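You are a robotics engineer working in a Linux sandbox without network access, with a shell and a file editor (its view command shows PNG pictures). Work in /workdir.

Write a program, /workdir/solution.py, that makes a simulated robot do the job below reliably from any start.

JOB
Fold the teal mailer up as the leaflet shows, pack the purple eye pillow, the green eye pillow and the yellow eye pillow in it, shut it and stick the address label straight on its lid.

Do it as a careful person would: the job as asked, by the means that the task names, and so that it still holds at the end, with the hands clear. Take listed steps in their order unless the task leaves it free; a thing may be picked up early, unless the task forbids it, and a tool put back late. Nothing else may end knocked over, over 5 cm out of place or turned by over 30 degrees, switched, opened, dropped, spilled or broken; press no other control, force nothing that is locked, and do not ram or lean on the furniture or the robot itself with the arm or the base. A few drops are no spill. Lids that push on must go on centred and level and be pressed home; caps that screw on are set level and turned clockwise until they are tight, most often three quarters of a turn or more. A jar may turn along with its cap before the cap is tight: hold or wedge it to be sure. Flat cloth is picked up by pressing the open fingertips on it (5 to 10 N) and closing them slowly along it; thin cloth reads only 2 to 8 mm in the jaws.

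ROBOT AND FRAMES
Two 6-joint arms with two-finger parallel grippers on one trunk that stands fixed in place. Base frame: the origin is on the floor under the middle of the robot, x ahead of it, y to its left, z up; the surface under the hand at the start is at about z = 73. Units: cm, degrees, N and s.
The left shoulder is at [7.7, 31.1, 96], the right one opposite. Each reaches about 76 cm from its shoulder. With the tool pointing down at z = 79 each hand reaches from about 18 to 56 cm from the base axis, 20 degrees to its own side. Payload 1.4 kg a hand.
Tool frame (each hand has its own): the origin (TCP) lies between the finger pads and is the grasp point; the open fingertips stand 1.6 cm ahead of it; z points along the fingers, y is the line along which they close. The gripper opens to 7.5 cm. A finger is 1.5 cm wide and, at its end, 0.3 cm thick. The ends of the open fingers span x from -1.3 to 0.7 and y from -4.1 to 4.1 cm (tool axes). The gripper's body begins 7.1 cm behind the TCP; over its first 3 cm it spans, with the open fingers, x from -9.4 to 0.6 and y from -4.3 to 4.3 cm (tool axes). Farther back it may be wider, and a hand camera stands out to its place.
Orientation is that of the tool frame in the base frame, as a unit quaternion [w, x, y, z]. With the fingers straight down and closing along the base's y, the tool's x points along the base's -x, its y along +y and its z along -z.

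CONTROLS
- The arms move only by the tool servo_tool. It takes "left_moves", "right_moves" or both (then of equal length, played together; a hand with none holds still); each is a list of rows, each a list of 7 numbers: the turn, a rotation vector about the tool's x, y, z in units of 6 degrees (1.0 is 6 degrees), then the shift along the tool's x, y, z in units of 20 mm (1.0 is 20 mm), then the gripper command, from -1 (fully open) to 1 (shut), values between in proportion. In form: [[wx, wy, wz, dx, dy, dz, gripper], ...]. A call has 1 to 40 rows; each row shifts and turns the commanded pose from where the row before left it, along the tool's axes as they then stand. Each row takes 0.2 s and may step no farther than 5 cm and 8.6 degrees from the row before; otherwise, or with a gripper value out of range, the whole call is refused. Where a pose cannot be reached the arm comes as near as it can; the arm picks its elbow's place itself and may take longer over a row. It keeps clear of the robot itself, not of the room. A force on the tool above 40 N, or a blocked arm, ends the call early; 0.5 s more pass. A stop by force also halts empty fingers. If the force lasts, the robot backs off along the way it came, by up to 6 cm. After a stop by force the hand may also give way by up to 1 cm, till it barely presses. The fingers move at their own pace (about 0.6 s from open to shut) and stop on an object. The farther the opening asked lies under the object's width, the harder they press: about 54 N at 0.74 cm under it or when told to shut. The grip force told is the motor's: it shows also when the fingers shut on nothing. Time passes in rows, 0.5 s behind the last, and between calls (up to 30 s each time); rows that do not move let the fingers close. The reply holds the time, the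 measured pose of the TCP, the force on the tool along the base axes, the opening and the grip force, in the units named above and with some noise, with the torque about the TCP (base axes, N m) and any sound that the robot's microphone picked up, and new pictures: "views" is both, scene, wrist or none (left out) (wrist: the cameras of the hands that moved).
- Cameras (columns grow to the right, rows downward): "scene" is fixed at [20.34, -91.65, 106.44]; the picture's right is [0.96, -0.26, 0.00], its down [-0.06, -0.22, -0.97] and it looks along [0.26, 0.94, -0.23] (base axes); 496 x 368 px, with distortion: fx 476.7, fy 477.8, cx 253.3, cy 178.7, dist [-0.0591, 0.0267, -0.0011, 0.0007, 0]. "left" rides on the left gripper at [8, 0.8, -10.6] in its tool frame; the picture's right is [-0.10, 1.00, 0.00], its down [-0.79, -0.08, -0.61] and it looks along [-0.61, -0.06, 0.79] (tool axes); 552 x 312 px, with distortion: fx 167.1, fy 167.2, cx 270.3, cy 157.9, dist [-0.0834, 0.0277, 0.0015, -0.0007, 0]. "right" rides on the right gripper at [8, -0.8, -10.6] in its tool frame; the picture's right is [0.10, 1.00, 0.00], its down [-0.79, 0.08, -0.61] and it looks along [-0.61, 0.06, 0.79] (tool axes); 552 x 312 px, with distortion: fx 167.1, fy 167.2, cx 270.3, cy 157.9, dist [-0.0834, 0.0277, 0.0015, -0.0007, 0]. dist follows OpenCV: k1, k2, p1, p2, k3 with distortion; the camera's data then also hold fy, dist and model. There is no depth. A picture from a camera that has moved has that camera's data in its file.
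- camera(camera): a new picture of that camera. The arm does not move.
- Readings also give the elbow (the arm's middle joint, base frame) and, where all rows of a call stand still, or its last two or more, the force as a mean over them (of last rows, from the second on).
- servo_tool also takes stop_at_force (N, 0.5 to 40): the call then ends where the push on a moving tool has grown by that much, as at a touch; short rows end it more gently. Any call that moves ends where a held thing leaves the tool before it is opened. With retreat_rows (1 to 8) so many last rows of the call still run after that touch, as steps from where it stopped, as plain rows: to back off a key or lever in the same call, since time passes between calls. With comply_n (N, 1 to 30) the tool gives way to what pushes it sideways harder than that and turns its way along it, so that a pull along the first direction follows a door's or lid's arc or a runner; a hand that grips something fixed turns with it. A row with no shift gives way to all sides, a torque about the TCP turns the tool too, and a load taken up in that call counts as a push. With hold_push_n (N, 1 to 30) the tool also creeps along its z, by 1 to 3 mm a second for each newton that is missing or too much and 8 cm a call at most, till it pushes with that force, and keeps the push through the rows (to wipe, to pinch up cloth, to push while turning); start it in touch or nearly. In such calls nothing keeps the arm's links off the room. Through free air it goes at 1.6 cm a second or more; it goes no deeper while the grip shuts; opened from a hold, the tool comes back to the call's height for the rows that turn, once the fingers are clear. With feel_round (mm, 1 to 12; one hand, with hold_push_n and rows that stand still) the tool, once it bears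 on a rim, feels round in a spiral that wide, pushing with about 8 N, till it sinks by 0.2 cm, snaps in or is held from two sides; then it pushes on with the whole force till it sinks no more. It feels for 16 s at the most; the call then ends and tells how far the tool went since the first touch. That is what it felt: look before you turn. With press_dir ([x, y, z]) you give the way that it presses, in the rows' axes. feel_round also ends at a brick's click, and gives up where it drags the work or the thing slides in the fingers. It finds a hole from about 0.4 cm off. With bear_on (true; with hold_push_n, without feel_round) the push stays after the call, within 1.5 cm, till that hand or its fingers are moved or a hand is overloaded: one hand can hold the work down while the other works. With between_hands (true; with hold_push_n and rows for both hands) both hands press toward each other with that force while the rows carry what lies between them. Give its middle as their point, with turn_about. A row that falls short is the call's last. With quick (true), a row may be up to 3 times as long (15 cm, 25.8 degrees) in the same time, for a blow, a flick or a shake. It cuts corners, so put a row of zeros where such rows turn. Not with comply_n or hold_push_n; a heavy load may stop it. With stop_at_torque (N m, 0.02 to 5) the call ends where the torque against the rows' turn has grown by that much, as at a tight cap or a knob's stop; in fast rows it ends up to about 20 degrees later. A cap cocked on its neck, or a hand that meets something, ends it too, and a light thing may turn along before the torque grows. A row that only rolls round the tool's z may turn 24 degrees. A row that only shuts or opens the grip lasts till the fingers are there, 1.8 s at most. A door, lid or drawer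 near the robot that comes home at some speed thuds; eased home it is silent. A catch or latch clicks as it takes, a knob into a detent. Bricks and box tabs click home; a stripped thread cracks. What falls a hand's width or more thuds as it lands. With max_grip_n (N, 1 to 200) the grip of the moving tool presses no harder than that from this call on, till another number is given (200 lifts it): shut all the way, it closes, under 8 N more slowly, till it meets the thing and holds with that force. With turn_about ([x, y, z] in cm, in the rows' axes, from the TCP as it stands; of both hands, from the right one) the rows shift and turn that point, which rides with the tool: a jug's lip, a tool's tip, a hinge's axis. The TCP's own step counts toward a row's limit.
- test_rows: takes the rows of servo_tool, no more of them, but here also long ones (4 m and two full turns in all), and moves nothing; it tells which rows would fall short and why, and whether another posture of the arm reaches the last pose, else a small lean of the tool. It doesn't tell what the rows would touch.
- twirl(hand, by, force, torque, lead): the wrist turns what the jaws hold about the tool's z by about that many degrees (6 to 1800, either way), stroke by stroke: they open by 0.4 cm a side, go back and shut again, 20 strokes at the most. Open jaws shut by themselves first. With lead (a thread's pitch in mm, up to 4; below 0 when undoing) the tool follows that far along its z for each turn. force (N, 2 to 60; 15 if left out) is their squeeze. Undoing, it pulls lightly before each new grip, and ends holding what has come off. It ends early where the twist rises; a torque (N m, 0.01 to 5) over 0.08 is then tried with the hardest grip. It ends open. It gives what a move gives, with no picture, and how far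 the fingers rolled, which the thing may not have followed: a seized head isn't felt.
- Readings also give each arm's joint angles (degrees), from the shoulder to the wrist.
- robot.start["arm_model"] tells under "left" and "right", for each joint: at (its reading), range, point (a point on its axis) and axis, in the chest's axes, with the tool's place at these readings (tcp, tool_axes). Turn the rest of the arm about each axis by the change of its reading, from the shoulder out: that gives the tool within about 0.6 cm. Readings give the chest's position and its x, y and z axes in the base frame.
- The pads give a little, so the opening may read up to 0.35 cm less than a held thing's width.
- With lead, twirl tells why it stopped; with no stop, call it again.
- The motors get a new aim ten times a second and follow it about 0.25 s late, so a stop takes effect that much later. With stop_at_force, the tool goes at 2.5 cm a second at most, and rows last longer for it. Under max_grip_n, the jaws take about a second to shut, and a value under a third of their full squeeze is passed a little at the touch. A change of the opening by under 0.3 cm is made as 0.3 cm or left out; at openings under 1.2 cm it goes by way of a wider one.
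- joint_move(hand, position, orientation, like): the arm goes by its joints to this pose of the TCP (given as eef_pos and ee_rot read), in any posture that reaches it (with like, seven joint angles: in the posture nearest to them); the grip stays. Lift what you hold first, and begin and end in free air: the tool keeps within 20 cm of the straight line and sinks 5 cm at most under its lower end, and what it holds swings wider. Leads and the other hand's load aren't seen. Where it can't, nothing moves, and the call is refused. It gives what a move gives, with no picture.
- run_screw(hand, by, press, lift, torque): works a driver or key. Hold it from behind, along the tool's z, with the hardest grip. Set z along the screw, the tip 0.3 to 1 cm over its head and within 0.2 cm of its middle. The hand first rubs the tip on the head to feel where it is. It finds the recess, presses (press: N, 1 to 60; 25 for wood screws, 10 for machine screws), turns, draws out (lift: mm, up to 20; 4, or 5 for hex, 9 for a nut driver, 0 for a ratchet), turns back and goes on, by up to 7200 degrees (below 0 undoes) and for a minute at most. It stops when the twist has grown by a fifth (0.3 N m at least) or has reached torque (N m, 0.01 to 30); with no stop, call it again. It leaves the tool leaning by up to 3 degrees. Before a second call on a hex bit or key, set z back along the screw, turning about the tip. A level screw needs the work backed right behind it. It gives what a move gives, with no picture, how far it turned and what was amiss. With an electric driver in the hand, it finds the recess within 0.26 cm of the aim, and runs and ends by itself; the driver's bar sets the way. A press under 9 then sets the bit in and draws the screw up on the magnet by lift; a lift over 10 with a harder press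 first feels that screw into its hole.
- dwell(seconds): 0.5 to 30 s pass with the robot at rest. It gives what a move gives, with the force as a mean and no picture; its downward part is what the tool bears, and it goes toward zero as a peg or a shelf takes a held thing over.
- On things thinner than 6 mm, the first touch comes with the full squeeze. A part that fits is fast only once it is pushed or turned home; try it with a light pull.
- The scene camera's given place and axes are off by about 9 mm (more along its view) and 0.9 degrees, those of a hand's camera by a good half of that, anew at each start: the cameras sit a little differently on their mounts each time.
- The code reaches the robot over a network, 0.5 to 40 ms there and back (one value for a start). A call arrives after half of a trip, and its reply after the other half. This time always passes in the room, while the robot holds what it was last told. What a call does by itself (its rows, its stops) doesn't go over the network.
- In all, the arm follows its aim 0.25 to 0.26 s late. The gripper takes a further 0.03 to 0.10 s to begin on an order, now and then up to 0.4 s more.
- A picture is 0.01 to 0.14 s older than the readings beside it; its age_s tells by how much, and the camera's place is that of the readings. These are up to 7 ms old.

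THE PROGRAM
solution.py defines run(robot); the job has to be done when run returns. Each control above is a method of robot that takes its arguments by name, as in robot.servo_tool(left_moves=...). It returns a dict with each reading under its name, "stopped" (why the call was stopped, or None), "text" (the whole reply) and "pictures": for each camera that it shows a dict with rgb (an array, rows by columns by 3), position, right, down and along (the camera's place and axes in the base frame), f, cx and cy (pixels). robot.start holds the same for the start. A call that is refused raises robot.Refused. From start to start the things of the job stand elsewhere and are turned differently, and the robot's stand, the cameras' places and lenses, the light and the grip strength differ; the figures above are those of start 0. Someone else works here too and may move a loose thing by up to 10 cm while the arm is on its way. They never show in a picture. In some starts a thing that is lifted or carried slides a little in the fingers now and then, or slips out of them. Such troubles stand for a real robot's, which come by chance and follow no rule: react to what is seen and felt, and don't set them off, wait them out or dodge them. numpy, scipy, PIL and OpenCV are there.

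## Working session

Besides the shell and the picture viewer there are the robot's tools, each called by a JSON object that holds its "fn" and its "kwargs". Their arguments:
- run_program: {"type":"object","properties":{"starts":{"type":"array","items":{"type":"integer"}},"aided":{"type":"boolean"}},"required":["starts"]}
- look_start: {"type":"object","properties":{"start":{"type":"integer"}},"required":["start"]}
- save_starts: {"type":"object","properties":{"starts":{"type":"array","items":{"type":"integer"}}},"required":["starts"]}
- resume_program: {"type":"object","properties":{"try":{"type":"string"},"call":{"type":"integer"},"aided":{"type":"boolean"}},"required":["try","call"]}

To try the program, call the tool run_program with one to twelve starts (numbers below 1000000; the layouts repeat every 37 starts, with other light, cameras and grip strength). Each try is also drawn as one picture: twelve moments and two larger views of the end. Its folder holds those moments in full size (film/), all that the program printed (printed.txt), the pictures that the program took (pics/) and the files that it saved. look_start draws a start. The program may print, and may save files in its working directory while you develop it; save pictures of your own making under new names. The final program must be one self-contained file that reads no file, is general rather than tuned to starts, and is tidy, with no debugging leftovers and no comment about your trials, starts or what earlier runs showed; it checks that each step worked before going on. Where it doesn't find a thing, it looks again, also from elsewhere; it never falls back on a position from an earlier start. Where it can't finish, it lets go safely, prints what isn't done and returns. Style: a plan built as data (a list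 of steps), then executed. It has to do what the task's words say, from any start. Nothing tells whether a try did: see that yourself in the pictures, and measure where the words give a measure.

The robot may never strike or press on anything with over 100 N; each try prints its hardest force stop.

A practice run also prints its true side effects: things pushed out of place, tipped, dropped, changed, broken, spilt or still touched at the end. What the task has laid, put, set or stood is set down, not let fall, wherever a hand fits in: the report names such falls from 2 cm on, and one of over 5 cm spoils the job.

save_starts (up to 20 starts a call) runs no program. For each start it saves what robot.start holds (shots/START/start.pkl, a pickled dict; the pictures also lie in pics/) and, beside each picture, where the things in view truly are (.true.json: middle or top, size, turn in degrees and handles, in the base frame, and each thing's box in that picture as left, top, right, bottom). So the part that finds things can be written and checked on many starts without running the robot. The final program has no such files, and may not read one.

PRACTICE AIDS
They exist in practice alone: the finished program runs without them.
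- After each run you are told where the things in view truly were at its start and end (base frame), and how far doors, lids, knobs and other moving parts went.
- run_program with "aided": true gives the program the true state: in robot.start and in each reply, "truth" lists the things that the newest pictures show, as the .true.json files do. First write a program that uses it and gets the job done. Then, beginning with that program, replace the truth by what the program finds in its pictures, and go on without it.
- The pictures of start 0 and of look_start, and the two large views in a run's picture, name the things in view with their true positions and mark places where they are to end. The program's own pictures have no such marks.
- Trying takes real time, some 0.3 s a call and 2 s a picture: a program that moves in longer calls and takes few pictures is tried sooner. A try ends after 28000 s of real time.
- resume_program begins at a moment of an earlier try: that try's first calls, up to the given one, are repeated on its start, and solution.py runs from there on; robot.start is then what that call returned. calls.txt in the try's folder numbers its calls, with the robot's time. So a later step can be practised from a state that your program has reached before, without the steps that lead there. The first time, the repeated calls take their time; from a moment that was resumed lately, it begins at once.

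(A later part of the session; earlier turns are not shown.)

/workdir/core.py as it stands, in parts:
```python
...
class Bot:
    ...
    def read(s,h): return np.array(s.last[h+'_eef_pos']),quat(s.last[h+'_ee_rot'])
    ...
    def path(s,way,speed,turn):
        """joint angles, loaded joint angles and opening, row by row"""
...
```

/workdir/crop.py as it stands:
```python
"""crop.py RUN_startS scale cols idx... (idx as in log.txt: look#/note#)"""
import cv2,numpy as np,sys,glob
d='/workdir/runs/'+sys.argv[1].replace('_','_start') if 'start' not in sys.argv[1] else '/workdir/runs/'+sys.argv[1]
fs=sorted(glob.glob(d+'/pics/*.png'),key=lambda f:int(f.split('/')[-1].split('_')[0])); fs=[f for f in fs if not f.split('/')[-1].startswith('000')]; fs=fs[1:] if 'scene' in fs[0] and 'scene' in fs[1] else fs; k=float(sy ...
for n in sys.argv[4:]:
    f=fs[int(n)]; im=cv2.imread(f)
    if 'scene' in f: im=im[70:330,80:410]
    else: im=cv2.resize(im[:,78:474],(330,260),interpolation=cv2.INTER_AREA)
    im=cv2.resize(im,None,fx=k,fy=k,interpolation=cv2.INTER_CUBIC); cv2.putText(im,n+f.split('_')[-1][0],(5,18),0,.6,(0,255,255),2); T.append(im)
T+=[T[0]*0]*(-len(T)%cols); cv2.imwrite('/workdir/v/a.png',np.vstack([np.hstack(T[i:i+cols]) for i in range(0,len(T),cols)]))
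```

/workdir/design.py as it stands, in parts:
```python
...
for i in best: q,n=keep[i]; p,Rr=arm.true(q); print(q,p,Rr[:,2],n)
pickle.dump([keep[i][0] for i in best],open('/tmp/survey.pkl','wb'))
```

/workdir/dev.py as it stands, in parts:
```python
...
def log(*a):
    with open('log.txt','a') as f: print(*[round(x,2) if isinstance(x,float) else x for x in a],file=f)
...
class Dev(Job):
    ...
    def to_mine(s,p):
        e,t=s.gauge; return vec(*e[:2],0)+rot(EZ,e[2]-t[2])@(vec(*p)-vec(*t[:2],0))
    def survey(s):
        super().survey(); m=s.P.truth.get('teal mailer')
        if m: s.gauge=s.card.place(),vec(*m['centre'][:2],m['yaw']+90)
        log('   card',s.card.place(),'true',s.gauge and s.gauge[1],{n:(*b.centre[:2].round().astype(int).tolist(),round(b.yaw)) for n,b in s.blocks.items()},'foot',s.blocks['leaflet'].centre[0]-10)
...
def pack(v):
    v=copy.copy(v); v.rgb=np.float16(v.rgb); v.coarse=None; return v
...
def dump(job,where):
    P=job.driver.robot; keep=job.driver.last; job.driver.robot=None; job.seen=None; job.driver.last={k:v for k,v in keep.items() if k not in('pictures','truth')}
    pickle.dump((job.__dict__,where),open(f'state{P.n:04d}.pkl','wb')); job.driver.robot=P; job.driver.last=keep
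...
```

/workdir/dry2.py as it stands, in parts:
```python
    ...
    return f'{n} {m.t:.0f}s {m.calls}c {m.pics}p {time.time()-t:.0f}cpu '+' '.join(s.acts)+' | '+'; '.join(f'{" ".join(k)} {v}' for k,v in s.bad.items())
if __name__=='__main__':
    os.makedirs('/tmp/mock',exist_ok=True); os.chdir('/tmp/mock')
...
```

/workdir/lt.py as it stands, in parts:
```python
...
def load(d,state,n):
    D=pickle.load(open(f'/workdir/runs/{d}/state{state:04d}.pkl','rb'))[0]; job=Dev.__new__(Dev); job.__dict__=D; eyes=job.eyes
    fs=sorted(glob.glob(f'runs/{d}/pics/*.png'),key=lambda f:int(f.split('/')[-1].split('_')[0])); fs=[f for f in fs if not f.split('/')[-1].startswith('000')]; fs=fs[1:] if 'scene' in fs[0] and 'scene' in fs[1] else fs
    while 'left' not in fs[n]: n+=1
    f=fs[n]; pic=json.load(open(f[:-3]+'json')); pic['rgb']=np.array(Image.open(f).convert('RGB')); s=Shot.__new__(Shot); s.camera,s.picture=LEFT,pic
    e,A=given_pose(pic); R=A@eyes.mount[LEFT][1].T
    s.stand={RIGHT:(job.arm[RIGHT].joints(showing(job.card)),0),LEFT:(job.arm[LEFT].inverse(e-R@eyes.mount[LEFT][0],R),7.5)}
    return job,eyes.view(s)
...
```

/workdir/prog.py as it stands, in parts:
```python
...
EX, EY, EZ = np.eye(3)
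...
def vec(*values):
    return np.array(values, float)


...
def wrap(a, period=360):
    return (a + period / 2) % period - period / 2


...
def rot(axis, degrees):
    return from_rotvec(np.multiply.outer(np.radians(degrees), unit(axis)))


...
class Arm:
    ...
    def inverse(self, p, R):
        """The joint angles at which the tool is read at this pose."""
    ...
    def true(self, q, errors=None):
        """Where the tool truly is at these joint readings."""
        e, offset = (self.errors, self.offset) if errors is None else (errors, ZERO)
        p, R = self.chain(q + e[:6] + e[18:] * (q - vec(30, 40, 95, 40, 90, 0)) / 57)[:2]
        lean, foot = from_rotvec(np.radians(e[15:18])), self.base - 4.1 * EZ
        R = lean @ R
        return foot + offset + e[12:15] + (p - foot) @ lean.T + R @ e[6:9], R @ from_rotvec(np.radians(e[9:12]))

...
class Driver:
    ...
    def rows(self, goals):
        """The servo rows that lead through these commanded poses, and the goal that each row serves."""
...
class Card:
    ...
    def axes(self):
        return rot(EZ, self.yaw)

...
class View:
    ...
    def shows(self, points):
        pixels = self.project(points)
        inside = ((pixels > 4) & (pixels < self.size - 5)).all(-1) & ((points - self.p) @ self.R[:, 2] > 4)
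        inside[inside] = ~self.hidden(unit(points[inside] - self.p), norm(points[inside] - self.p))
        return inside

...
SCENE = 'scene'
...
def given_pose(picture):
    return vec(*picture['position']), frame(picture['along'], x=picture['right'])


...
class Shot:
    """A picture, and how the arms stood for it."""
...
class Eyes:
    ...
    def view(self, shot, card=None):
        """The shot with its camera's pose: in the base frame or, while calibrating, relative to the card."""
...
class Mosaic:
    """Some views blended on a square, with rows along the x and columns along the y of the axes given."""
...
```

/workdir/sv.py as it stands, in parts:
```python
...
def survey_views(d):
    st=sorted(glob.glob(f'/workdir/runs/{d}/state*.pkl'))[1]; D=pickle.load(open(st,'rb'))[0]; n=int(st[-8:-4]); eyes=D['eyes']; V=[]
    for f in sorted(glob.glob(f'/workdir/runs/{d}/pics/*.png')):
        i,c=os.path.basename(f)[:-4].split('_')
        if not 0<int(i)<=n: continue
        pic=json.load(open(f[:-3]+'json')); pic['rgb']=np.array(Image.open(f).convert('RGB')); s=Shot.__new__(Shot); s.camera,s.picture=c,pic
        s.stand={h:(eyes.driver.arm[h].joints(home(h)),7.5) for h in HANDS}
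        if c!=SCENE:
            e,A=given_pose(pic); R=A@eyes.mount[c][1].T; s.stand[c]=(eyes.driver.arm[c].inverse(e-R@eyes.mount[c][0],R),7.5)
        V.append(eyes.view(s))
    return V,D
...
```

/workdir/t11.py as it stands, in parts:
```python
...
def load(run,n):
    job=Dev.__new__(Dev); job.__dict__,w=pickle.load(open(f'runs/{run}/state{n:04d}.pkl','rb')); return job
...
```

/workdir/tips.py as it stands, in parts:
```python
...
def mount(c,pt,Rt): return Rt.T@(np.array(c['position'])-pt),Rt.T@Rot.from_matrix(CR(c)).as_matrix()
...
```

{"fn": "resume_program", "kwargs": {"try": "124_start29", "call": 243, "aided": true}}

```text
start 29: the program ran to its end; ended at 471 s after 69 calls; force stops 0; side effects: none; picture: runs/131_start29/film.png
truly, at the start (base frame, cm): teal mailer middle [33.3, -7.6, 73.1], turned -70.0 degrees; eye pillow middle [29.7, 26.7, 73.9], turned -27.0 degrees; teal mailer inside top [33.7, -7.4, 73.3], turned -70.0 degrees; eye pillow middle [41.7, 24.5, 73.9], turned 10.0 degrees; eye pillow middle [53.7, 28.9, 73.9], turned -143.0 degrees; address label middle [51.4, -34.8, 80.5], turned -103.0 degrees; teal mailer left inner wall middle [26.0, 12.3, 73.1], turned to 0.0 degrees (shut 90.0, open 0.0); teal mailer left back ear middle [37.8, 8.5, 73.1], turned to 0.0 degrees (shut 90.0, open 0.0); teal mailer left wall top middle [27.2, 9.0, 73.1], turned to 0.0 degrees (shut 90.0, open 0.0); teal mailer left outer wall middle [28.4, 5.7, 73.1], turned to 0.0 degrees (shut 90.0, open 0.0); teal mailer left lid wing middle [47.7, 10.7, 73.1], turned to 0.0 degrees (shut 90.0, open 0.0); teal mailer front wall middle [24.1, -11.0, 73.1], turned to 0.0 degrees (shut 90.0, open 0.0); teal mailer left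 front ear middle [19.5, 1.7, 73.1], turned to -0.0 degrees (shut 90.0, open 0.0); teal mailer right front ear middle [28.8, -23.6, 73.1], turned to -0.0 degrees (shut 90.0, open 0.0); foam insert middle [36.7, 43.5, 75.3], turned -89.0 degrees; teal mailer back wall middle [42.6, -4.1, 73.1], turned to -0.0 degrees (shut 90.0, open 0.0)
truly, at the end (base frame, cm): teal mailer middle [40.4, 0.7, 73.1], turned -87.0 degrees; eye pillow middle [35.0, 36.3, 73.9], turned 180.0 degrees; teal mailer inside top [40.8, 0.7, 73.3], turned -87.0 degrees; eye pillow middle [42.6, 36.7, 73.9], turned 0.0 degrees; eye pillow middle [52.2, 34.5, 74.8], turned 180.0 degrees; address label middle [51.4, -34.8, 80.5], turned -103.0 degrees; teal mailer right wall top middle [40.9, -9.8, 79.7], turned to 85.9 degrees (shut 90.0, open 0.0); teal mailer right front ear middle [37.0, -10.0, 76.4], turned to 89.6 degrees (shut 90.0, open 0.0); teal mailer right inner wall middle [40.9, -9.4, 76.5], turned to 93.4 degrees (shut 90.0, open 0.0); teal mailer right outer wall middle [40.9, -10.1, 76.4], turned to 89.6 degrees (shut 90.0, open 0.0); teal mailer right lid wing middle [48.3, -11.1, 86.3], turned to -2.6 degrees (shut 90.0, open 0.0); teal mailer right back ear middle [44.6, -9.6, 76.4], turned to 89.6 degrees (shut 90.0, open 0.0); teal mailer front wall middle [33.6, 0.4, 76.4], turned to 86.7 degrees (shut 90.0, open 0.0); teal mailer lid middle [47.7, 1.0, 86.1], turned to -1.1 degrees (shut 90.0, open 0.0); teal mailer back wall middle [47.2, 1.0, 76.4], turned to 87.9 degrees (shut 90.0, open 0.0); teal mailer tuck flap middle [48.2, 1.1, 95.5], turned to 0.1 degrees (shut 90.0, open 0.0)
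truly, parts that move: teal mailer left inner wall turns from 90 (shut) to 0 (open) degrees: 0 at the start, -0.1 to 0 on the way, -0 at the end; teal mailer left back ear turns from 90 (shut) to 0 (open) degrees: 0 at the start, 0 to 88.9 on the way, 79.8 at the end; teal mailer left wall top turns from 90 (shut) to 0 (open) degrees: 0 at the start, 0 to 0.1 on the way, 0.1 at the end; teal mailer left outer wall turns from 90 (shut) to 0 (open) degrees: 0 at the start, 0 to 6 on the way, 0.4 at the end; teal mailer left lid wing turns from 90 (shut) to 0 (open) degrees: 0 at the start, 0 to 12.8 on the way, 12.8 at the end; teal mailer front wall turns from 90 (shut) to 0 (open) degrees: 0 at the start, 0 to 86.7 on the way, 86.7 at the end; teal mailer left front ear turns from 90 (shut) to 0 (open) degrees: -0 at the start, -0 to 88.8 on the way, 85.4 at the end; teal mailer right front ear turns from 90 (shut) to 0 (open) degrees: -0 at the start, -0.1 to 166.8 on the way, 89.6 at the end
```

```bash
cd /workdir; for d in $(ls -d runs/* | tail -1); do echo $d; grep -v "held thing" $d/log.txt | sed 's/  */ /g' | cut -c1-150; done
```

```text
runs/131_start29
resume (0.39999999999997726, ('124_start29', 243))
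[243] t=377 6.4 hold_ears
 look#0 l 245/18 [40.3 -4.3 -4.8] err [ 0. -0.1 -0.9] front=86 Lfe=85 Lbe=80 Lw=13 
 look#2 r 281/26 [39.3 0.2 0. ] err [-0. -0.1 -0.1] front=86 back=85 Lfe=88 Lbe=89(92) Lw=13 
 gaps [0.21]
[262] t=400 6.5 fold_ear right back
 look#4 r 323/20 [39.2 0.3 0.1] err [-0.1 -0. -0. ] front=86 back=85 Lfe=88 Lbe=88(95) Lw=13 Rbe=-13 
 look#6 r 267/32 [39.3 0.3 0.2] err [-0. -0. 0.1] front=86 back=85 Lfe=88 Lbe=88(95) Rbe=89(93) 
[269] t=412 6.6 fold_ear right front
 look#8 r 350/26 [39.3 0.3 0.1] err [-0. -0.1 0. ] front=86 back=85 Lfe=88 Lbe=88(95) Lw=13 
 look#10 r 325/32 [39.3 0.2 0.2] err [-0. -0.2 0.1] front=86 Lfe=88 Lbe=88(95) Lw=13 Rfe=88 Rbe=88(93) 
[276] t=421 6.7 clear_wing right
[279] t=427 6.8 lock_side right
 look#12 r 269/12 [39.6 0.2 2.1] err [ 0. -0. -0.] front=86 back=85 Lfe=87 Lbe=88(95) Lw=13 
 note#14 rolled [39.8 0.5 3.1] 0 Ro=90 Rt=92 Ri=48
 right err [0.2 0.3 0.5] rot [ 0.5 -1. 0.1] o 3.21 F [-1. -1. 4.]
 shut [1.36, 0.86]
 !! heard: click, click
 latch [0.84, 0.84]
 note#16 latched [39.9 0.4 3.1] 0 Ro=90 Rt=86 Ri=94
 right err [-0.5 -0.1 -0.4] rot [-0.9 0.4 0.5] o 1.43 F [-1. 0. 14.]
[301] t=457 6.9 off_side left
[304] t=461 6.10 home left
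[305] t=463 6.11 seat_side right
 note#18 seated [40. 0.3 3.1] 0 front=87 back=88 Lfe=85 Ro=90 Rt=86 Ri=94
 right err [-0.4 -0.2 -0.4] rot [-0.5 0.5 0.3] o 1.41 F [-0. 0. 15.]
[308] t=466 6.12 off_side right
 note#20 end [40. 0.3 3.1] 0 front=87 back=88 Ro=90 Rt=86 Ri=93
[312] END t=471 187 s real
```

```bash
cd /workdir; cat src/6_things.py; sed -n 1,60p src/8a_survey.py; grep -m1 "card \[" runs/124_start28/log.txt runs/124_start31/log.txt; python3 crop.py 124_28 1.5 3 172 173 174; cp v/a.png v/b.png;  python3 crop.py 124_31 1.5 3 155 156 157; python3 -c "
import cv2,numpy as np; cv2.imwrite('v/a.png',np.vstack([cv2.imread('v/b.png'),cv2.imread('v/a.png')]))"
```

```text
# ---------------------------------------------------------------- seeing the other things

COLOURS = {'purple': lambda a, b: np.minimum(-b, a + .1) / .15,
           'green': lambda a, b: np.minimum(-a, b + .2 * a) / .12,
           'yellow': lambda a, b: np.minimum(b - 1.2 * a - .05, .5 - 2 * np.abs(a - .16)) / .15}
PILLOW, LABEL, FEEDER, FOAM = (11.8, 5.4, 1.8), (9, 6, .3), (12, 12, 7.5), (23.4, 5.6, 4.6)


class Mosaic:
    """Some views blended on a square, with rows along the x and columns along the y of the axes given."""

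    def __init__(self, views, centre, half, step, axes=np.eye(3)):
        self.step, ticks = step, np.arange(-int(half / step), int(half / step) + 1) * step
        self.points = centre + np.stack(np.meshgrid(ticks, ticks, 0, indexing='ij'), -1)[:, :, 0] @ axes.T
        layers, weights = [], []
        for view in views:
            sight = self.points - view.p
            layers.append(sample(view.rgb, view.project(self.points)))
            weights.append(view.shows(self.points) * view.focus[0] ** 2 * -(sight @ axes[:, 2]) / norm(sight) ** 3)
        weights = np.array(weights)
        weights *= weights > .25 * weights.max(0)
        self.seen = weights.sum(0) > 0
        self.light = np.log((weights[..., None] * layers).sum(0) / (weights.sum(0)[..., None] + 1e-9) + 10)

    def chroma(self):
        return self.light[..., 0] - self.light[..., 1], self.light[..., 1] - self.light[..., 2]

    def mean(self, feature, yaw, size, offset=(0, 0)):
        """Round each point, the mean of what is seen of a feature in a rectangle that is turned by yaw."""
        reach = int((norm(vec(*size)) / 2 + norm(vec(*offset))) / self.step) + 1
        grid = np.moveaxis(np.mgrid[-reach:reach + 1, -reach:reach + 1], 0, -1) * self.step @ rot(EZ, yaw)[:2, :2]
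        kernel = np.clip((vec(*size) / 2 - np.abs(grid - offset)) / self.step + .5, 0, 1).prod(-1)
        total, seen = (cv2.filter2D(np.float32(layer), -1, np.float32(kernel / kernel.sum()), borderType=0)
                       for layer in (feature * self.seen, self.seen))
        return total / np.maximum(seen, .2), seen

    def best(self, score, yaws):
        scores = np.array([score(yaw) for yaw in yaws])
        i, row, column = np.unravel_index(scores.argmax(), scores.shape)
        return self.points[row, column], yaws[i], scores.max()


def search(views, centre, half, scorer, yaws, axes=np.eye(3)):
    """The place, yaw and score of the best match in a square: first coarsely, then finely."""
    mosaic = Mosaic(views, centre, half, .4, axes)
    place, yaw, _ = mosaic.best(scorer(mosaic), yaws)
    mosaic = Mosaic(views, place, 10, .125, axes)
    return mosaic.best(scorer(mosaic), yaw + np.arange(-7., 8))


def find_pillow(views, colour, centre, half):
    def scorer(mosaic):
        feature = np.clip(COLOURS[colour](*mosaic.chroma()), 0, 1)

        def score(yaw):
            inside, seen = mosaic.mean(feature, yaw, (11.6, 5.5))
            return (2 * inside - 1.9 * mosaic.mean(feature, yaw, (14.2, 8.5))[0]) * np.minimum(seen + .3, 1)
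        return score

    place, yaw, score = search(views, centre, half, scorer, np.arange(-90., 90, 7.5))
    return Block(place, yaw, PILLOW, 0) if score > .25 else None


def find_label(views, centre, half, axes=np.eye(3)):
    """The label is brighter than what lies beyond each of its sides."""
    def scorer(mosaic):
        bright = mosaic.light.min(-1)
        white = np.clip((bright - np.percentile(bright[mosaic.seen], 50) - .1) / .3, 0, 1) if mosaic.seen.any() else 0

        def score(yaw):
            sides = []
            for out, size in ((vec(4.5, 0), (.5, 5)), (vec(0, 3), (8, .5))):
                for k in (1, -1):
                    (inner, _), (outer, seen) = (mosaic.mean(bright, yaw, size, k * (out + d * unit(out)))
                                                 for d in (-.25, .4))
                    sides.append(np.tanh((inner - outer) * 3) * (seen > .3))
            return (np.mean(sides, 0) + np.min(sides, 0) / 2) * mosaic.mean(white, yaw, LABEL[:2])[0]
        return score

    place, yaw, score = search(views, centre, half, scorer, np.arange(-90., 90, 6), axes)
    return Block(place, yaw, LABEL, 2.5) if score > .2 else None


def feeder_under(label):
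    return Block(vec(*label.centre[:2], TABLE + FEEDER[2] / 2) + label.R @ vec(3.8, 0, 0), label.yaw, FEEDER)


def find_foam(views):
    """The dark block that bounds the free part of the table on the left, by the foot of its right side."""
    mosaic = Mosaic([view for view in views if view.p[1] < 35], (42, 48, TABLE), 24, .4)
    bright, warm = (layer - np.median(layer[mosaic.seen]) for layer in (mosaic.light.mean(-1), sum(mosaic.chroma())))
    dark = np.clip(-5 * warm, 0, 1) * np.clip(.5 - 2 * bright, 0, 1)

    def score(yaw):
        (inside, seen), (beside, _), (before, _) = (mosaic.mean(dark, yaw, (length, 1.6), offset) for length, offset in
                                                    ((23, (0, -1.4)), (23, (0, -3.4)), (2, (-13, -1.4))))
        return (inside - beside - .1 * before) * seen

    place, yaw, score = mosaic.best(score, [0])
    return Block(place + FOAM[2] / 2 * EZ, yaw, FOAM) if score > .25 else None


def find_leaflet(views, card):
    """The leaflet that stands beyond the card, by its foot: there the table gives way to paler, cooler paper."""
    far = card.cloud()[:, 0].max()
    mosaic = Mosaic(views, (far + 4, -2, TABLE), 14, .25)
    mosaic.seen &= tealness(np.exp(mosaic.light)) < .1
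    paper, middle = mosaic.light.mean(-1) / 3 - sum(mosaic.chroma()), len(mosaic.points) // 2
    (beyond, seen), (before, seen_too) = (mosaic.mean(paper, 0, (1, 26), (x, 0)) for x in (.6, -.6))
    xs, step = mosaic.points[:, middle, 0], ((beyond - before) * (np.minimum(seen, seen_too) > .2))[:, middle]
    step[(xs < far - .5) | (xs > far + 10)] = 0
    foot = xs[np.argmax(step > .85 * step.max())] if step.max() > .06 else far + 1
    return Block((foot + 10, -2, TABLE + 10), 0, (20, 44, 20), 0)


def surroundings(label, foam):
    """What must not be touched: the label and its feeder, and the goods beyond the foam and to the left of it."""
    x, y, _ = foam.centre
    return {'label': label, 'feeder': feeder_under(label), 'foam': foam,
            'goods': Block((x + 35, y + 10.7, TABLE + 5), 0, (40, 30, 10), .3),
            'gift tray': Block((x, y + 20, TABLE + 4), 0, (32, 30, 8), .5)}


# ---------------------------------------------------------------- finding the things and making room

# Joint angles, alike for both arms, from which the hand cameras see the table in many different ways.
SURVEY = [(0, 21, 112, 69, 40, -85), (26, 42, 83, 15, 42, -79), (11, 19, 141, -41, 70, -100),
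          (63, 19, 138, -35, 144, -43), (26, 4, 123, 54, 113, -95), (61, 49, 84, 74, 141, -70),
          (9, 19, 143, -24, 36, 101), (62, 6, 102, 55, 111, 58), (33, 63, 36, 80, 51, 33), (-4, 46, 68, 82, 71, 38)]
UPRIGHT = {'front': 90, 'back': 90}
ROLLED = {h: {f'{h} {name}': 90 for name in ('outer', 'top', 'inner', 'front ear', 'back ear')} for h in HANDS}
TRAY = {**UPRIGHT, **ROLLED[LEFT], **ROLLED[RIGHT]}
# For each part of the work: its waypoints, the creases that are bent by then, and the x that suit it, best first.
PARTS = {'flat': (flat_work, {}, (37, 35.5, 34, 32.5, 31)),
         'front': (front_work, {'back': 70}, (41, 42.5, 39.5)),
         RIGHT: (lambda card: side_work(card, RIGHT), UPRIGHT, (41, 39.5, 42.5)),
         LEFT: (lambda card: side_work(card, LEFT), {**UPRIGHT, **ROLLED[RIGHT]}, (41, 39.5, 42.5)),
         'pack': (pack_work, TRAY, (39.5, 41, 38)),
         'lid': (lid_work, TRAY, (48, 46.5, 45)),
         'shut': (shut_work, TRAY, (43.5, 45, 42))}


def balls_round(points, radius):
    return np.c_[points, np.full(len(points), radius)]


def room_to(block, balls):
    return (block.distance(balls[:, :3]) - balls[:, 3]).min()


class Surveyor(Worker):
    """Finds the things and decides where each part of the work is done."""

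    def survey(self):
        """Picture the flat card from many sides and calibrate the arms and cameras on it."""
        self.card, self.blocks = None, {'things': Block((45, 0, TABLE + 3), 0, (60, 140, 10), 0)}
        self.home(*HANDS)
        shots = [self.eyes.shoot(camera) for camera in (SCENE, *HANDS)]
        for h in HANDS:
            for q in SURVEY:
                self.go(h, Way(*self.arm[h].true(vec(*q), np.zeros(len(ERROR_SPREAD)))))
                shots.append(self.eyes.shoot(h))
            self.home(h)
        shots += [self.eyes.shoot(camera) for camera in (*HANDS, SCENE)]
        self.eyes.reset()
        card = find_flat([self.eyes.view(shot) for shot in shots[-3:]])
        self.require(card, 'the mailer is not in sight')
        card, agree = self.eyes.calibrate(shots[::-1], card)
        counts = [sum(a for shot, a in zip(shots[::-1], agree) if shot.camera == h) for h in HANDS]
        self.require(min(sum(agree[:3]), sum(agree[-3:])) >= 2 and min(counts) >= 8, 'the pictures do not agree')
        self.find_things([self.eyes.view(shot) for shot in shots], card)

    def scan(self, h):
        """Views of the table on the side of a hand."""
        views = []
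        for x, y, tilt, lean in ((30, 22, 0, 0), (34, 40, -15, 0), (46, 38, -35, -5), (46, 16, -35, 5)):
            self.go(h, Way(vec(x, SIDE[h] * y, 95), Card(0, 0, 0).ori(tilt, SIDE[h] * lean)))
            views += self.views(h)
        return views

    def seek(self, name, views=()):
        """Find a pillow or the label anywhere on its side of the table, from other places if need be."""
        for _ in range(3):
runs/124_start28/log.txt:   card [ 39.5 -12.2 -20.8] true [ 40.1 -12.3 -20. ] {'purple': (33, 27, -60), 'green': (45, 30, -64), 'yellow': (55, 15, -48), 'label': (33, -56, -92), 'feeder': (33, -60, -92), 'foam': (41, 43, 0), 'goods': (76, 54, 0), 'gift tray': (41, 63, 0), 'leaflet': (84, -2, 0)} foot 73.86
runs/124_start31/log.txt:   card [ 42.6  -0.7 -14.4] true [ 41.4  -1.9 -15. ] {'purple': (32, 34, 64), 'green': (43, 39, -86), 'yellow': (57, 35, 29), 'label': (60, -33, -40), 'feeder': (62, -35, -40), 'foam': (41, 54, 0), 'goods': (76, 64, 0), 'gift tray': (41, 74, 0), 'leaflet': (85, -2, 0)} foot 75.49
```

View /workdir/v/a.png

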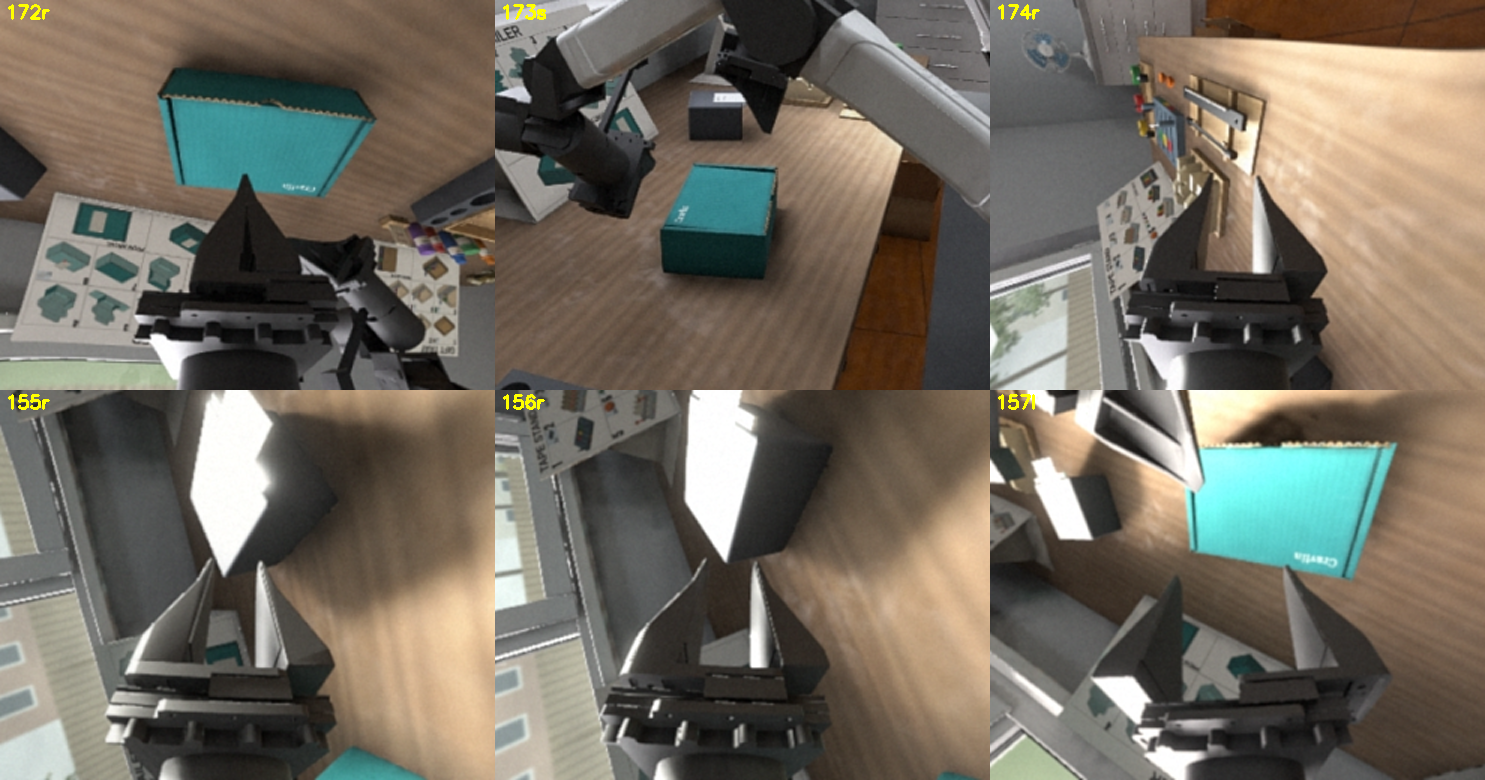

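```bash
cd /workdir; sed -n 58,82p src/8a_survey.py; cat src/5_eyes.py | sed -n 1,62p; cat labtrack.py | head -30; ls shots | tr '\n' ' '; python3 - <<'E'
import json,glob
out=[]
for s in range(37):
    T={}
    for f in glob.glob(f'shots/{s}/pics/*.true.json'):
        d=json.load(open(f)); d=d['things'] if isinstance(d,dict) else d
        for t in d: T[t['name']]=t
    l=T.get('address label'); f=T.get('label feeder')
    out.append(f"{s}:{l and (round(l['centre'][0]),round(l['centre'][1]),round(l['yaw']+90))}")
    if s==0: print(l,f)
print(' '.join(out))
E
```

```text
    def seek(self, name, views=()):
        """Find a pillow or the label anywhere on its side of the table, from other places if need be."""
        for _ in range(3):
            if views and name == 'label':
                found = find_label(views, vec(50, -36, TABLE + FEEDER[2]), 30)
            else:
                found = views and find_pillow(views, name, vec(44, 22, TABLE + PILLOW[2] / 2), 38)
            if found:
                return found
            views = self.scan(RIGHT if name == 'label' else LEFT)
        raise Trouble(f'the {name} {"" if name == "label" else "pillow "}is not in sight')

    def find_things(self, views, card):
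        pillows = {colour: self.seek(colour, views) for colour in COLOURS}
        foam = find_foam(views) or find_foam(self.scan(LEFT))
        foam = foam or Block((40, max(pillow.centre[1] for pillow in pillows.values()) + 12, TABLE + 2), 0, FOAM)
        others = surroundings(self.seek('label', views), foam)
        self.card, self.blocks = card, {**pillows, **others, 'leaflet': find_leaflet(views[:1], card)}

    def crowding(self, part, places):
        """How much room the card and the hands lack for a part of the work, with the card at each place."""
        work, angles, _ = PARTS[part]
        blocks = {name: block for name, block in self.blocks.items() if name not in COLOURS}
        if part not in ('pack', 'lid', 'shut'):
            blocks['parked'] = Block((43.5, blocks['foam'].centre[1] - 7, TABLE - 4), 0, (22.4, 19, 11.6), -.3)
# ---------------------------------------------------------------- the cameras

SCENE = 'scene'
UNKNOWNS = {'card': slice(0, 3), LEFT: slice(3, 33), RIGHT: slice(33, 63), SCENE: slice(63, 69)}
MOUNT_SPREAD = np.repeat([.5, .35], 3)
PRIOR = np.r_[3, 3, 6, ERROR_SPREAD, MOUNT_SPREAD, ERROR_SPREAD, MOUNT_SPREAD, [.8] * 3, [.7] * 3]
WOBBLE = {LEFT: pose_spread(.1, .28), RIGHT: pose_spread(.1, .28), SCENE: pose_spread(.02, .02)}


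def given_pose(picture):
    return vec(*picture['position']), frame(picture['along'], x=picture['right'])


def pose_change(start, end):
    return np.r_[end[0] - start[0], np.degrees(to_rotvec(end[1] @ start[1].T))]


class Shot:
    """A picture, and how the arms stood for it."""

    def __init__(self, driver, camera, picture):
        self.camera, self.picture = camera, picture
        self.stand = {h: (driver.q(h), driver.opening(h)) for h in HANDS}


class Eyes:
    """Knows where the cameras truly are. It learns that, and the errors of the arms, from shots of the flat card."""

    def __init__(self, driver):
        self.driver, self.mount = driver, {}
        for h in HANDS:
            (p, R), (eye, axes) = driver.reading(h), given_pose(driver.robot.start['pictures'][h])
            self.mount[h] = (eye - p) @ R, R.T @ axes
        self.reset()

    def reset(self):
        self.errors, self.covariance = np.zeros(len(PRIOR)), np.diag(PRIOR ** 2)

    def shoot(self, camera):
        return Shot(self.driver, camera, self.driver.robot.camera(camera=camera)['pictures'][camera])

    def pose(self, shot, errors):
        e = errors[UNKNOWNS[shot.camera]]
        if shot.camera == SCENE:
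            (p, R), (offset, turn) = given_pose(shot.picture), (ZERO, np.eye(3))
        else:
            p, R = self.driver.arm[shot.camera].true(shot.stand[shot.camera][0], e[:-6])
            offset, turn = self.mount[shot.camera]
        return p + R @ (offset + e[-6:-3]), R @ from_rotvec(np.radians(e[-3:])) @ turn

    def pose_to_card(self, shot, errors, card):
        """The camera's pose with the card's own error moved over to it."""
        (p, R), back = self.pose(shot, errors), rot(EZ, -errors[2])
        return card.centre + back @ (p - card.centre - vec(*errors[:2], 0)), back @ R

    def slopes(self, shot, pose):
        """A pose that depends on the errors, and its derivatives."""
        now, H = pose(self.errors), np.zeros((6, len(PRIOR)))
        for i in np.r_[UNKNOWNS['card'], UNKNOWNS[shot.camera]]:
            H[:, i] = pose_change(now, pose(self.errors + .01 * np.eye(len(PRIOR))[i])) * 100
        return now, H

import sys,pickle,glob; sys.path.insert(0,'/workdir')
from dev import *
d=sys.argv[1]; c=vec(*map(float,sys.argv[2:5])); T=[]
for f in sorted(glob.glob(f'/workdir/runs/{d}/look*.pkl')):
    for v in pickle.load(open(f,'rb'))['views']:
        v=unpack(v)
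        if v.shows(c[None])[0] and norm(v.p-c)<45:
            x,y=v.project(c[None])[0]; r=int(12*v.focus[0]/norm(v.p-c)); im=cv2.getRectSubPix(v.rgb,(2*r,2*r),(float(x),float(y))); im=cv2.resize(np.uint8(np.clip(im,0,255))[...,::-1],(150,150)); cv2.putText(im,f[-7:-4],(3,14),0,.5,(0,255,255),1); T.append(im)
T+=[T[0]*0]*(-len(T)%8); cv2.imwrite('/workdir/v/a.png',np.vstack([np.hstack(T[i:i+8]) for i in range(0,len(T),8)]))
0 1 10 11 12 13 14 15 16 17 18 19 2 20 21 22 23 24 25 26 27 28 29 3 30 31 32 33 34 35 36 37 38 39 4 5 6 7 8 9 {'name': 'address label', 'centre': [47.6, -43.8, 80.5], 'size': [6.0, 9.0, 0.0], 'yaw': -122.0, 'tilt': 0, 'foot_top_z': [80.4, 80.6], 'box': [-89, 198, -4, 227]} None
0:(48, -44, -32) 1:(51, -32, 25) 2:(55, -34, 7) 3:(48, -39, -3) 4:(52, -36, 32) 5:(54, -32, 11) 6:(59, -33, -20) 7:(55, -30, 21) 8:(52, -22, 6) 9:(51, -44, 29) 10:(56, -26, -18) 11:(46, -37, 35) 12:(58, -42, -5) 13:(45, -46, 37) 14:(52, -42, 9) 15:(58, -25, 3) 16:(51, -39, -25) 17:(43, -38, -31) 18:(49, -34, 1) 19:(61, -36, 25) 20:(46, -25, -35) 21:(57, -27, -30) 22:(51, -36, -8) 23:(62, -41, -19) 24:(60, -34, 30) 25:(51, -35, -23) 26:(47, -52, -8) 27:(59, -30, 22) 28:(60, -40, 20) 29:(51, -35, -13) 30:(47, -32, -25) 31:(52, -38, 19) 32:(48, -31, 17) 33:(56, -27, 20) 34:(53, -40, 29) 35:(61, -36, 37) 36:(48, -40, 9)
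```

```bash
cd /workdir; grep -l "find_label" *.py | tr '\n' ' '; for f in t10.py t14.py t15.py; do echo "--- $f"; head -c 1300 $f; done; sed -n 62,80p src/5_eyes.py; ls runs/124_start28/pics | head -8 | tr '\n' ' '; cat runs/124_start28/pics/$(ls runs/124_start28/pics | grep right.json | sed -n 2p); for d in runs/*; do [ -f $d/log.txt ] && grep -q "^   card \[" $d/log.txt && echo -n "${d#runs/} "; done
```

```text
dev.py dry2.py lt.py prog.py t7.py --- t10.py
from dev import *
def load(run,n):
    job=Dev.__new__(Dev); job.__dict__,w=pickle.load(open(f'runs/{run}/state{n:04d}.pkl','rb')); return job
def rep(job,h,way,tag):
    arm=job.arm[h]; q=arm.joints(way); qs=q+arm.sag(q,way,1); out=[]
    nom=copy.copy(arm); nom.errors=arm.errors*0; nom.offset=ZERO
    for a,qq in((arm,q),(arm,qs),(nom,q),(nom,qs)):
        C,r,part=a.balls(qq,0); d=np.hypot(np.maximum(C[:,0]-16.5,0),np.maximum(C[:,2]-83.4,0))-1.8-r; d[part>=FOREARM]=99; i=d.argmin(); out.append(f'{d[i]:.1f}')
    c=clearance(nom.balls(qs,0)); print(tag,out,'part',part[i],C[i],'q',qs.round(),'shoulder',round(c['shoulder'],1), 'wrist',C[-18],C[-17])
j=load('106_start57',116); j.card=j.card.copy((31.9,5.5,4.4)); print(j.sites['flat']); rep(j,RIGHT,pin(j.card,-3.5,-9.2,-12,-50).but(F=-20*EZ),'57 pin')
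j=load('106_start47',555); hold=j.held[RIGHT]; print(hold); j.card=j.card.copy((43.3,.3,5.2))
for a in(33,25,15,6): rep(j,RIGHT,laying(j.card,hold,a),f'47 lay {a}')
rep(j,RIGHT,laying(j.card,hold,6).but(j.card.towards(-5,0,1)),'47 back')
j=load('106_start60',85); print(j.sites['flat'])
--- t14.py
from dev import *
import json
rows=[]
for s in range(37):
    st=pickle.load(open(f'shots/{s}/start.pkl','rb')); pics=st['pictures']
    v=View(pics['scene'],*given_pose(pics['scene']),None,(np.zeros((1,3)),np.zeros(1)))
    from world import world
    card=world(s)[0]; far=card.cloud()[:,0].max(); foot=find_leaflet([v],card).centre[0]-10
    xs=np.arange(far+12,far-6,-.125); ys=np.arange(25,-25,-.25); P=np.stack(np.meshgrid(xs,ys,73.,indexing='ij'),-1)[:,:,0]
    im=np.uint8(sample(v.rgb,v.project(P)))[...,::-1].copy(); r=int((far+12-foot)*8)
    for a in(0,60,120,180): cv2.line(im,(a,r),(a+20,r),(0,0,255),1)
    cv2.putText(im,f'{s}: {foot:.1f}',(5,14),0,.5,(0,255,255),2); rows.append(im[:143])
rows+=[rows[0]*0]*(-len(rows)%8)
cv2.imwrite('v/a.png',np.vstack([np.hstack(rows[i:i+8]) for i in range(0,len(rows),8)]))
--- t15.py
from dry2 import *
for n in (16,17,20,22,29,0,8):
    s=Dry(Proxy(Mock(n))); s.acts=[]; s.survey(); s.choose_sites(); card=Card(*s.sites['flat']); print(n,s.sites['flat'],s.blocks['leaflet'].centre[0]-10-card.cloud()[:,0].max())
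    for tag,w in [(a,under_lid(card,a)) for a in(116,126,136,146)]+[(f'b{a}',behind_wall(card,a,0,16*(a>150))) for a in(120,140,156)]:
        arm=s.arm[LEFT]; q=arm.solve(w.point(),w.R); C,r,part=arm.balls(q+arm.sag(q,w,1),2.5); d=np.hypot(np.maximum(C[:,0]-16.5,0),np.maximum(C[:,2]-83.4,0))-1.8-r-(part==MOTOR); d[part>=FOREARM]=99
        print('  ',tag,round(d.min(),1),part[d.argmin()],round(Arm.margin(q)),end=';')
    print()

    def view(self, shot, card=None):
        """The shot with its camera's pose: in the base frame or, while calibrating, relative to the card."""
        now, H = self.slopes(shot, lambda e: self.pose_to_card(shot, e, card) if card else self.pose(shot, e))
        balls = []
        for h, (q, opening) in shot.stand.items():
            balls.append(self.driver.arm[h].balls(q, opening)[:2])
            if h == shot.camera:
                p, R = self.driver.arm[h].true(q)
                centres = (balls[-1][0] - p) @ R - self.mount[h][0] - self.errors[UNKNOWNS[h]][-6:-3]
                balls[-1] = now[0] + centres @ self.mount[h][1] @ now[1].T, balls[-1][1]
        balls = [np.concatenate(column) for column in zip(*balls)]
        stretched = 1 if shot.camera == SCENE else ramp(shot.stand[shot.camera][0][2], 25, 12, 55, 1)
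        return View(shot.picture, *now, H @ self.covariance @ H.T + stretched * WOBBLE[shot.camera], balls)

    def measure(self, shot, card):
        """Where a shot was taken from, going by the card's edges, and how much that tells; None if none are seen."""
        fit = Fit(card, [self.view(shot, card)], card_spread(.001, .001))
        told = fit.information[-6:, -6:]
000_left.json 000_left.png 000_right.json 000_right.png 000_scene.json 000_scene.png 003_scene.json 003_scene.png {"position": [23.07, -33.8, 103.64], "right": [-0.1, 0.995, -0.0053], "down": [0.7859, 0.0823, 0.6129], "along": [0.6102, 0.0571, -0.7902], "f": 167.1, "cx": 270.3, "cy": 157.9, "fy": 167.2, "dist": [-0.0834, 0.0277, 0.0015, -0.0007, 0], "model": "radial", "age_s": 0.137}080_start12 080_start2 080_start27 080_start30 080_start33 080_start5 089_start12 089_start2 089_start27 089_start30 089_start33 089_start5 091_start12 091_start30 091_start5 097_start10 097_start11 097_start13 097_start14 097_start16 097_start17 097_start3 097_start4 097_start7 097_start9 106_start40 106_start41 106_start44 106_start46 106_start47 106_start48 106_start50 106_start53 106_start54 106_start57 106_start60 106_start63 124_start15 124_start18 124_start19 124_start21 124_start22 124_start24 124_start25 124_start28 124_start29 124_start31 124_start90 124_start94 
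```

```bash
cd /workdir; cat > sv2.py <<'E'
"""survey views of earlier runs, with the label's true place in my frame"""
from dev import *
import json
from PIL import Image
def truth(s):
    T={}
    for f in glob.glob(f'/workdir/shots/{s%37}/pics/*.true.json'):
        d=json.load(open(f)); d=d['things'] if isinstance(d,dict) else d
        T.update({t['name']:t for t in d})
    return T
def picture(f):
    p=json.load(open(f[:-4]+'.json')); p['rgb']=np.array(Image.open(f).convert('RGB')); return p
def shot(job,f,stand):
    cam=f[:-4].split('_')[-1]; s=Shot.__new__(Shot); s.camera,s.picture,s.stand=cam,picture(f),dict(stand)
    if cam!=SCENE:
        (eye,axes),(o,t)=given_pose(s.picture),job.eyes.mount[cam]; R=axes@t.T; s.stand[cam]=(job.arm[cam].inverse(eye-R@o,R),stand[cam][1])
    return s
def load(d):
    job=Dev.__new__(Dev); job.__dict__,w=pickle.load(open(sorted(glob.glob(d+'/state*.pkl'))[1],'rb'))
    fs=sorted((f for f in glob.glob(d+'/pics/*.png') if not os.path.basename(f).startswith('000')),key=lambda f:int(os.path.basename(f).split('_')[0]))[:26]
    stand={h:(job.driver.aim[h],7.5) for h in HANDS}; T=truth(int(d.split('start')[-1])); l=T['address label']
    views=[job.eyes.view(shot(job,f,stand)) for f in fs]
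    return [pack(v) for v in views],job.to_mine(l['centre']),wrap(l['yaw']+90+job.gauge[0][2]-job.gauge[1][2],180)
if __name__=='__main__':
    D={}
    for d in sorted(glob.glob('runs/*')):
        if os.path.exists(d+'/log.txt') and '   card [' in open(d+'/log.txt').read():
            try: D[d[5:]]=load(d)
            except Exception as e: print(d,repr(e)[:80])
    pickle.dump(D,open('/tmp/survey.pkl','wb')); print(len(D))
E
python3 sv2.py; cat > t17.py <<'E'
from dev import *
D=pickle.load(open('/tmp/survey.pkl','rb')); rows=[]
for k in sys.argv[1:]:
    views,c,yaw=D[k]; row=[]
    for v in map(unpack,views):
        if v.shows(c[None])[0]:
            m=Mosaic([v],c+rot(EZ,yaw)@vec(3,0,0),13,.2,rot(EZ,yaw)); row.append(np.uint8(np.clip(np.exp(m.light)-10,0,255))[::-1,::-1,::-1])
    rows.append(np.hstack((row+[row[0]*0]*12)[:12])); print(k,len(row),end='; ')
cv2.imwrite('v/a.png',np.vstack(rows))
E
python3 t17.py 124_start28 124_start31 124_start15 124_start19 106_start60 106_start63 097_start13 124_start24
```

```text
49
124_start28 9; 124_start31 10; 124_start15 14; 124_start19 11; 106_start60 9; 106_start63 8; 097_start13 8; 124_start24 12; 
```

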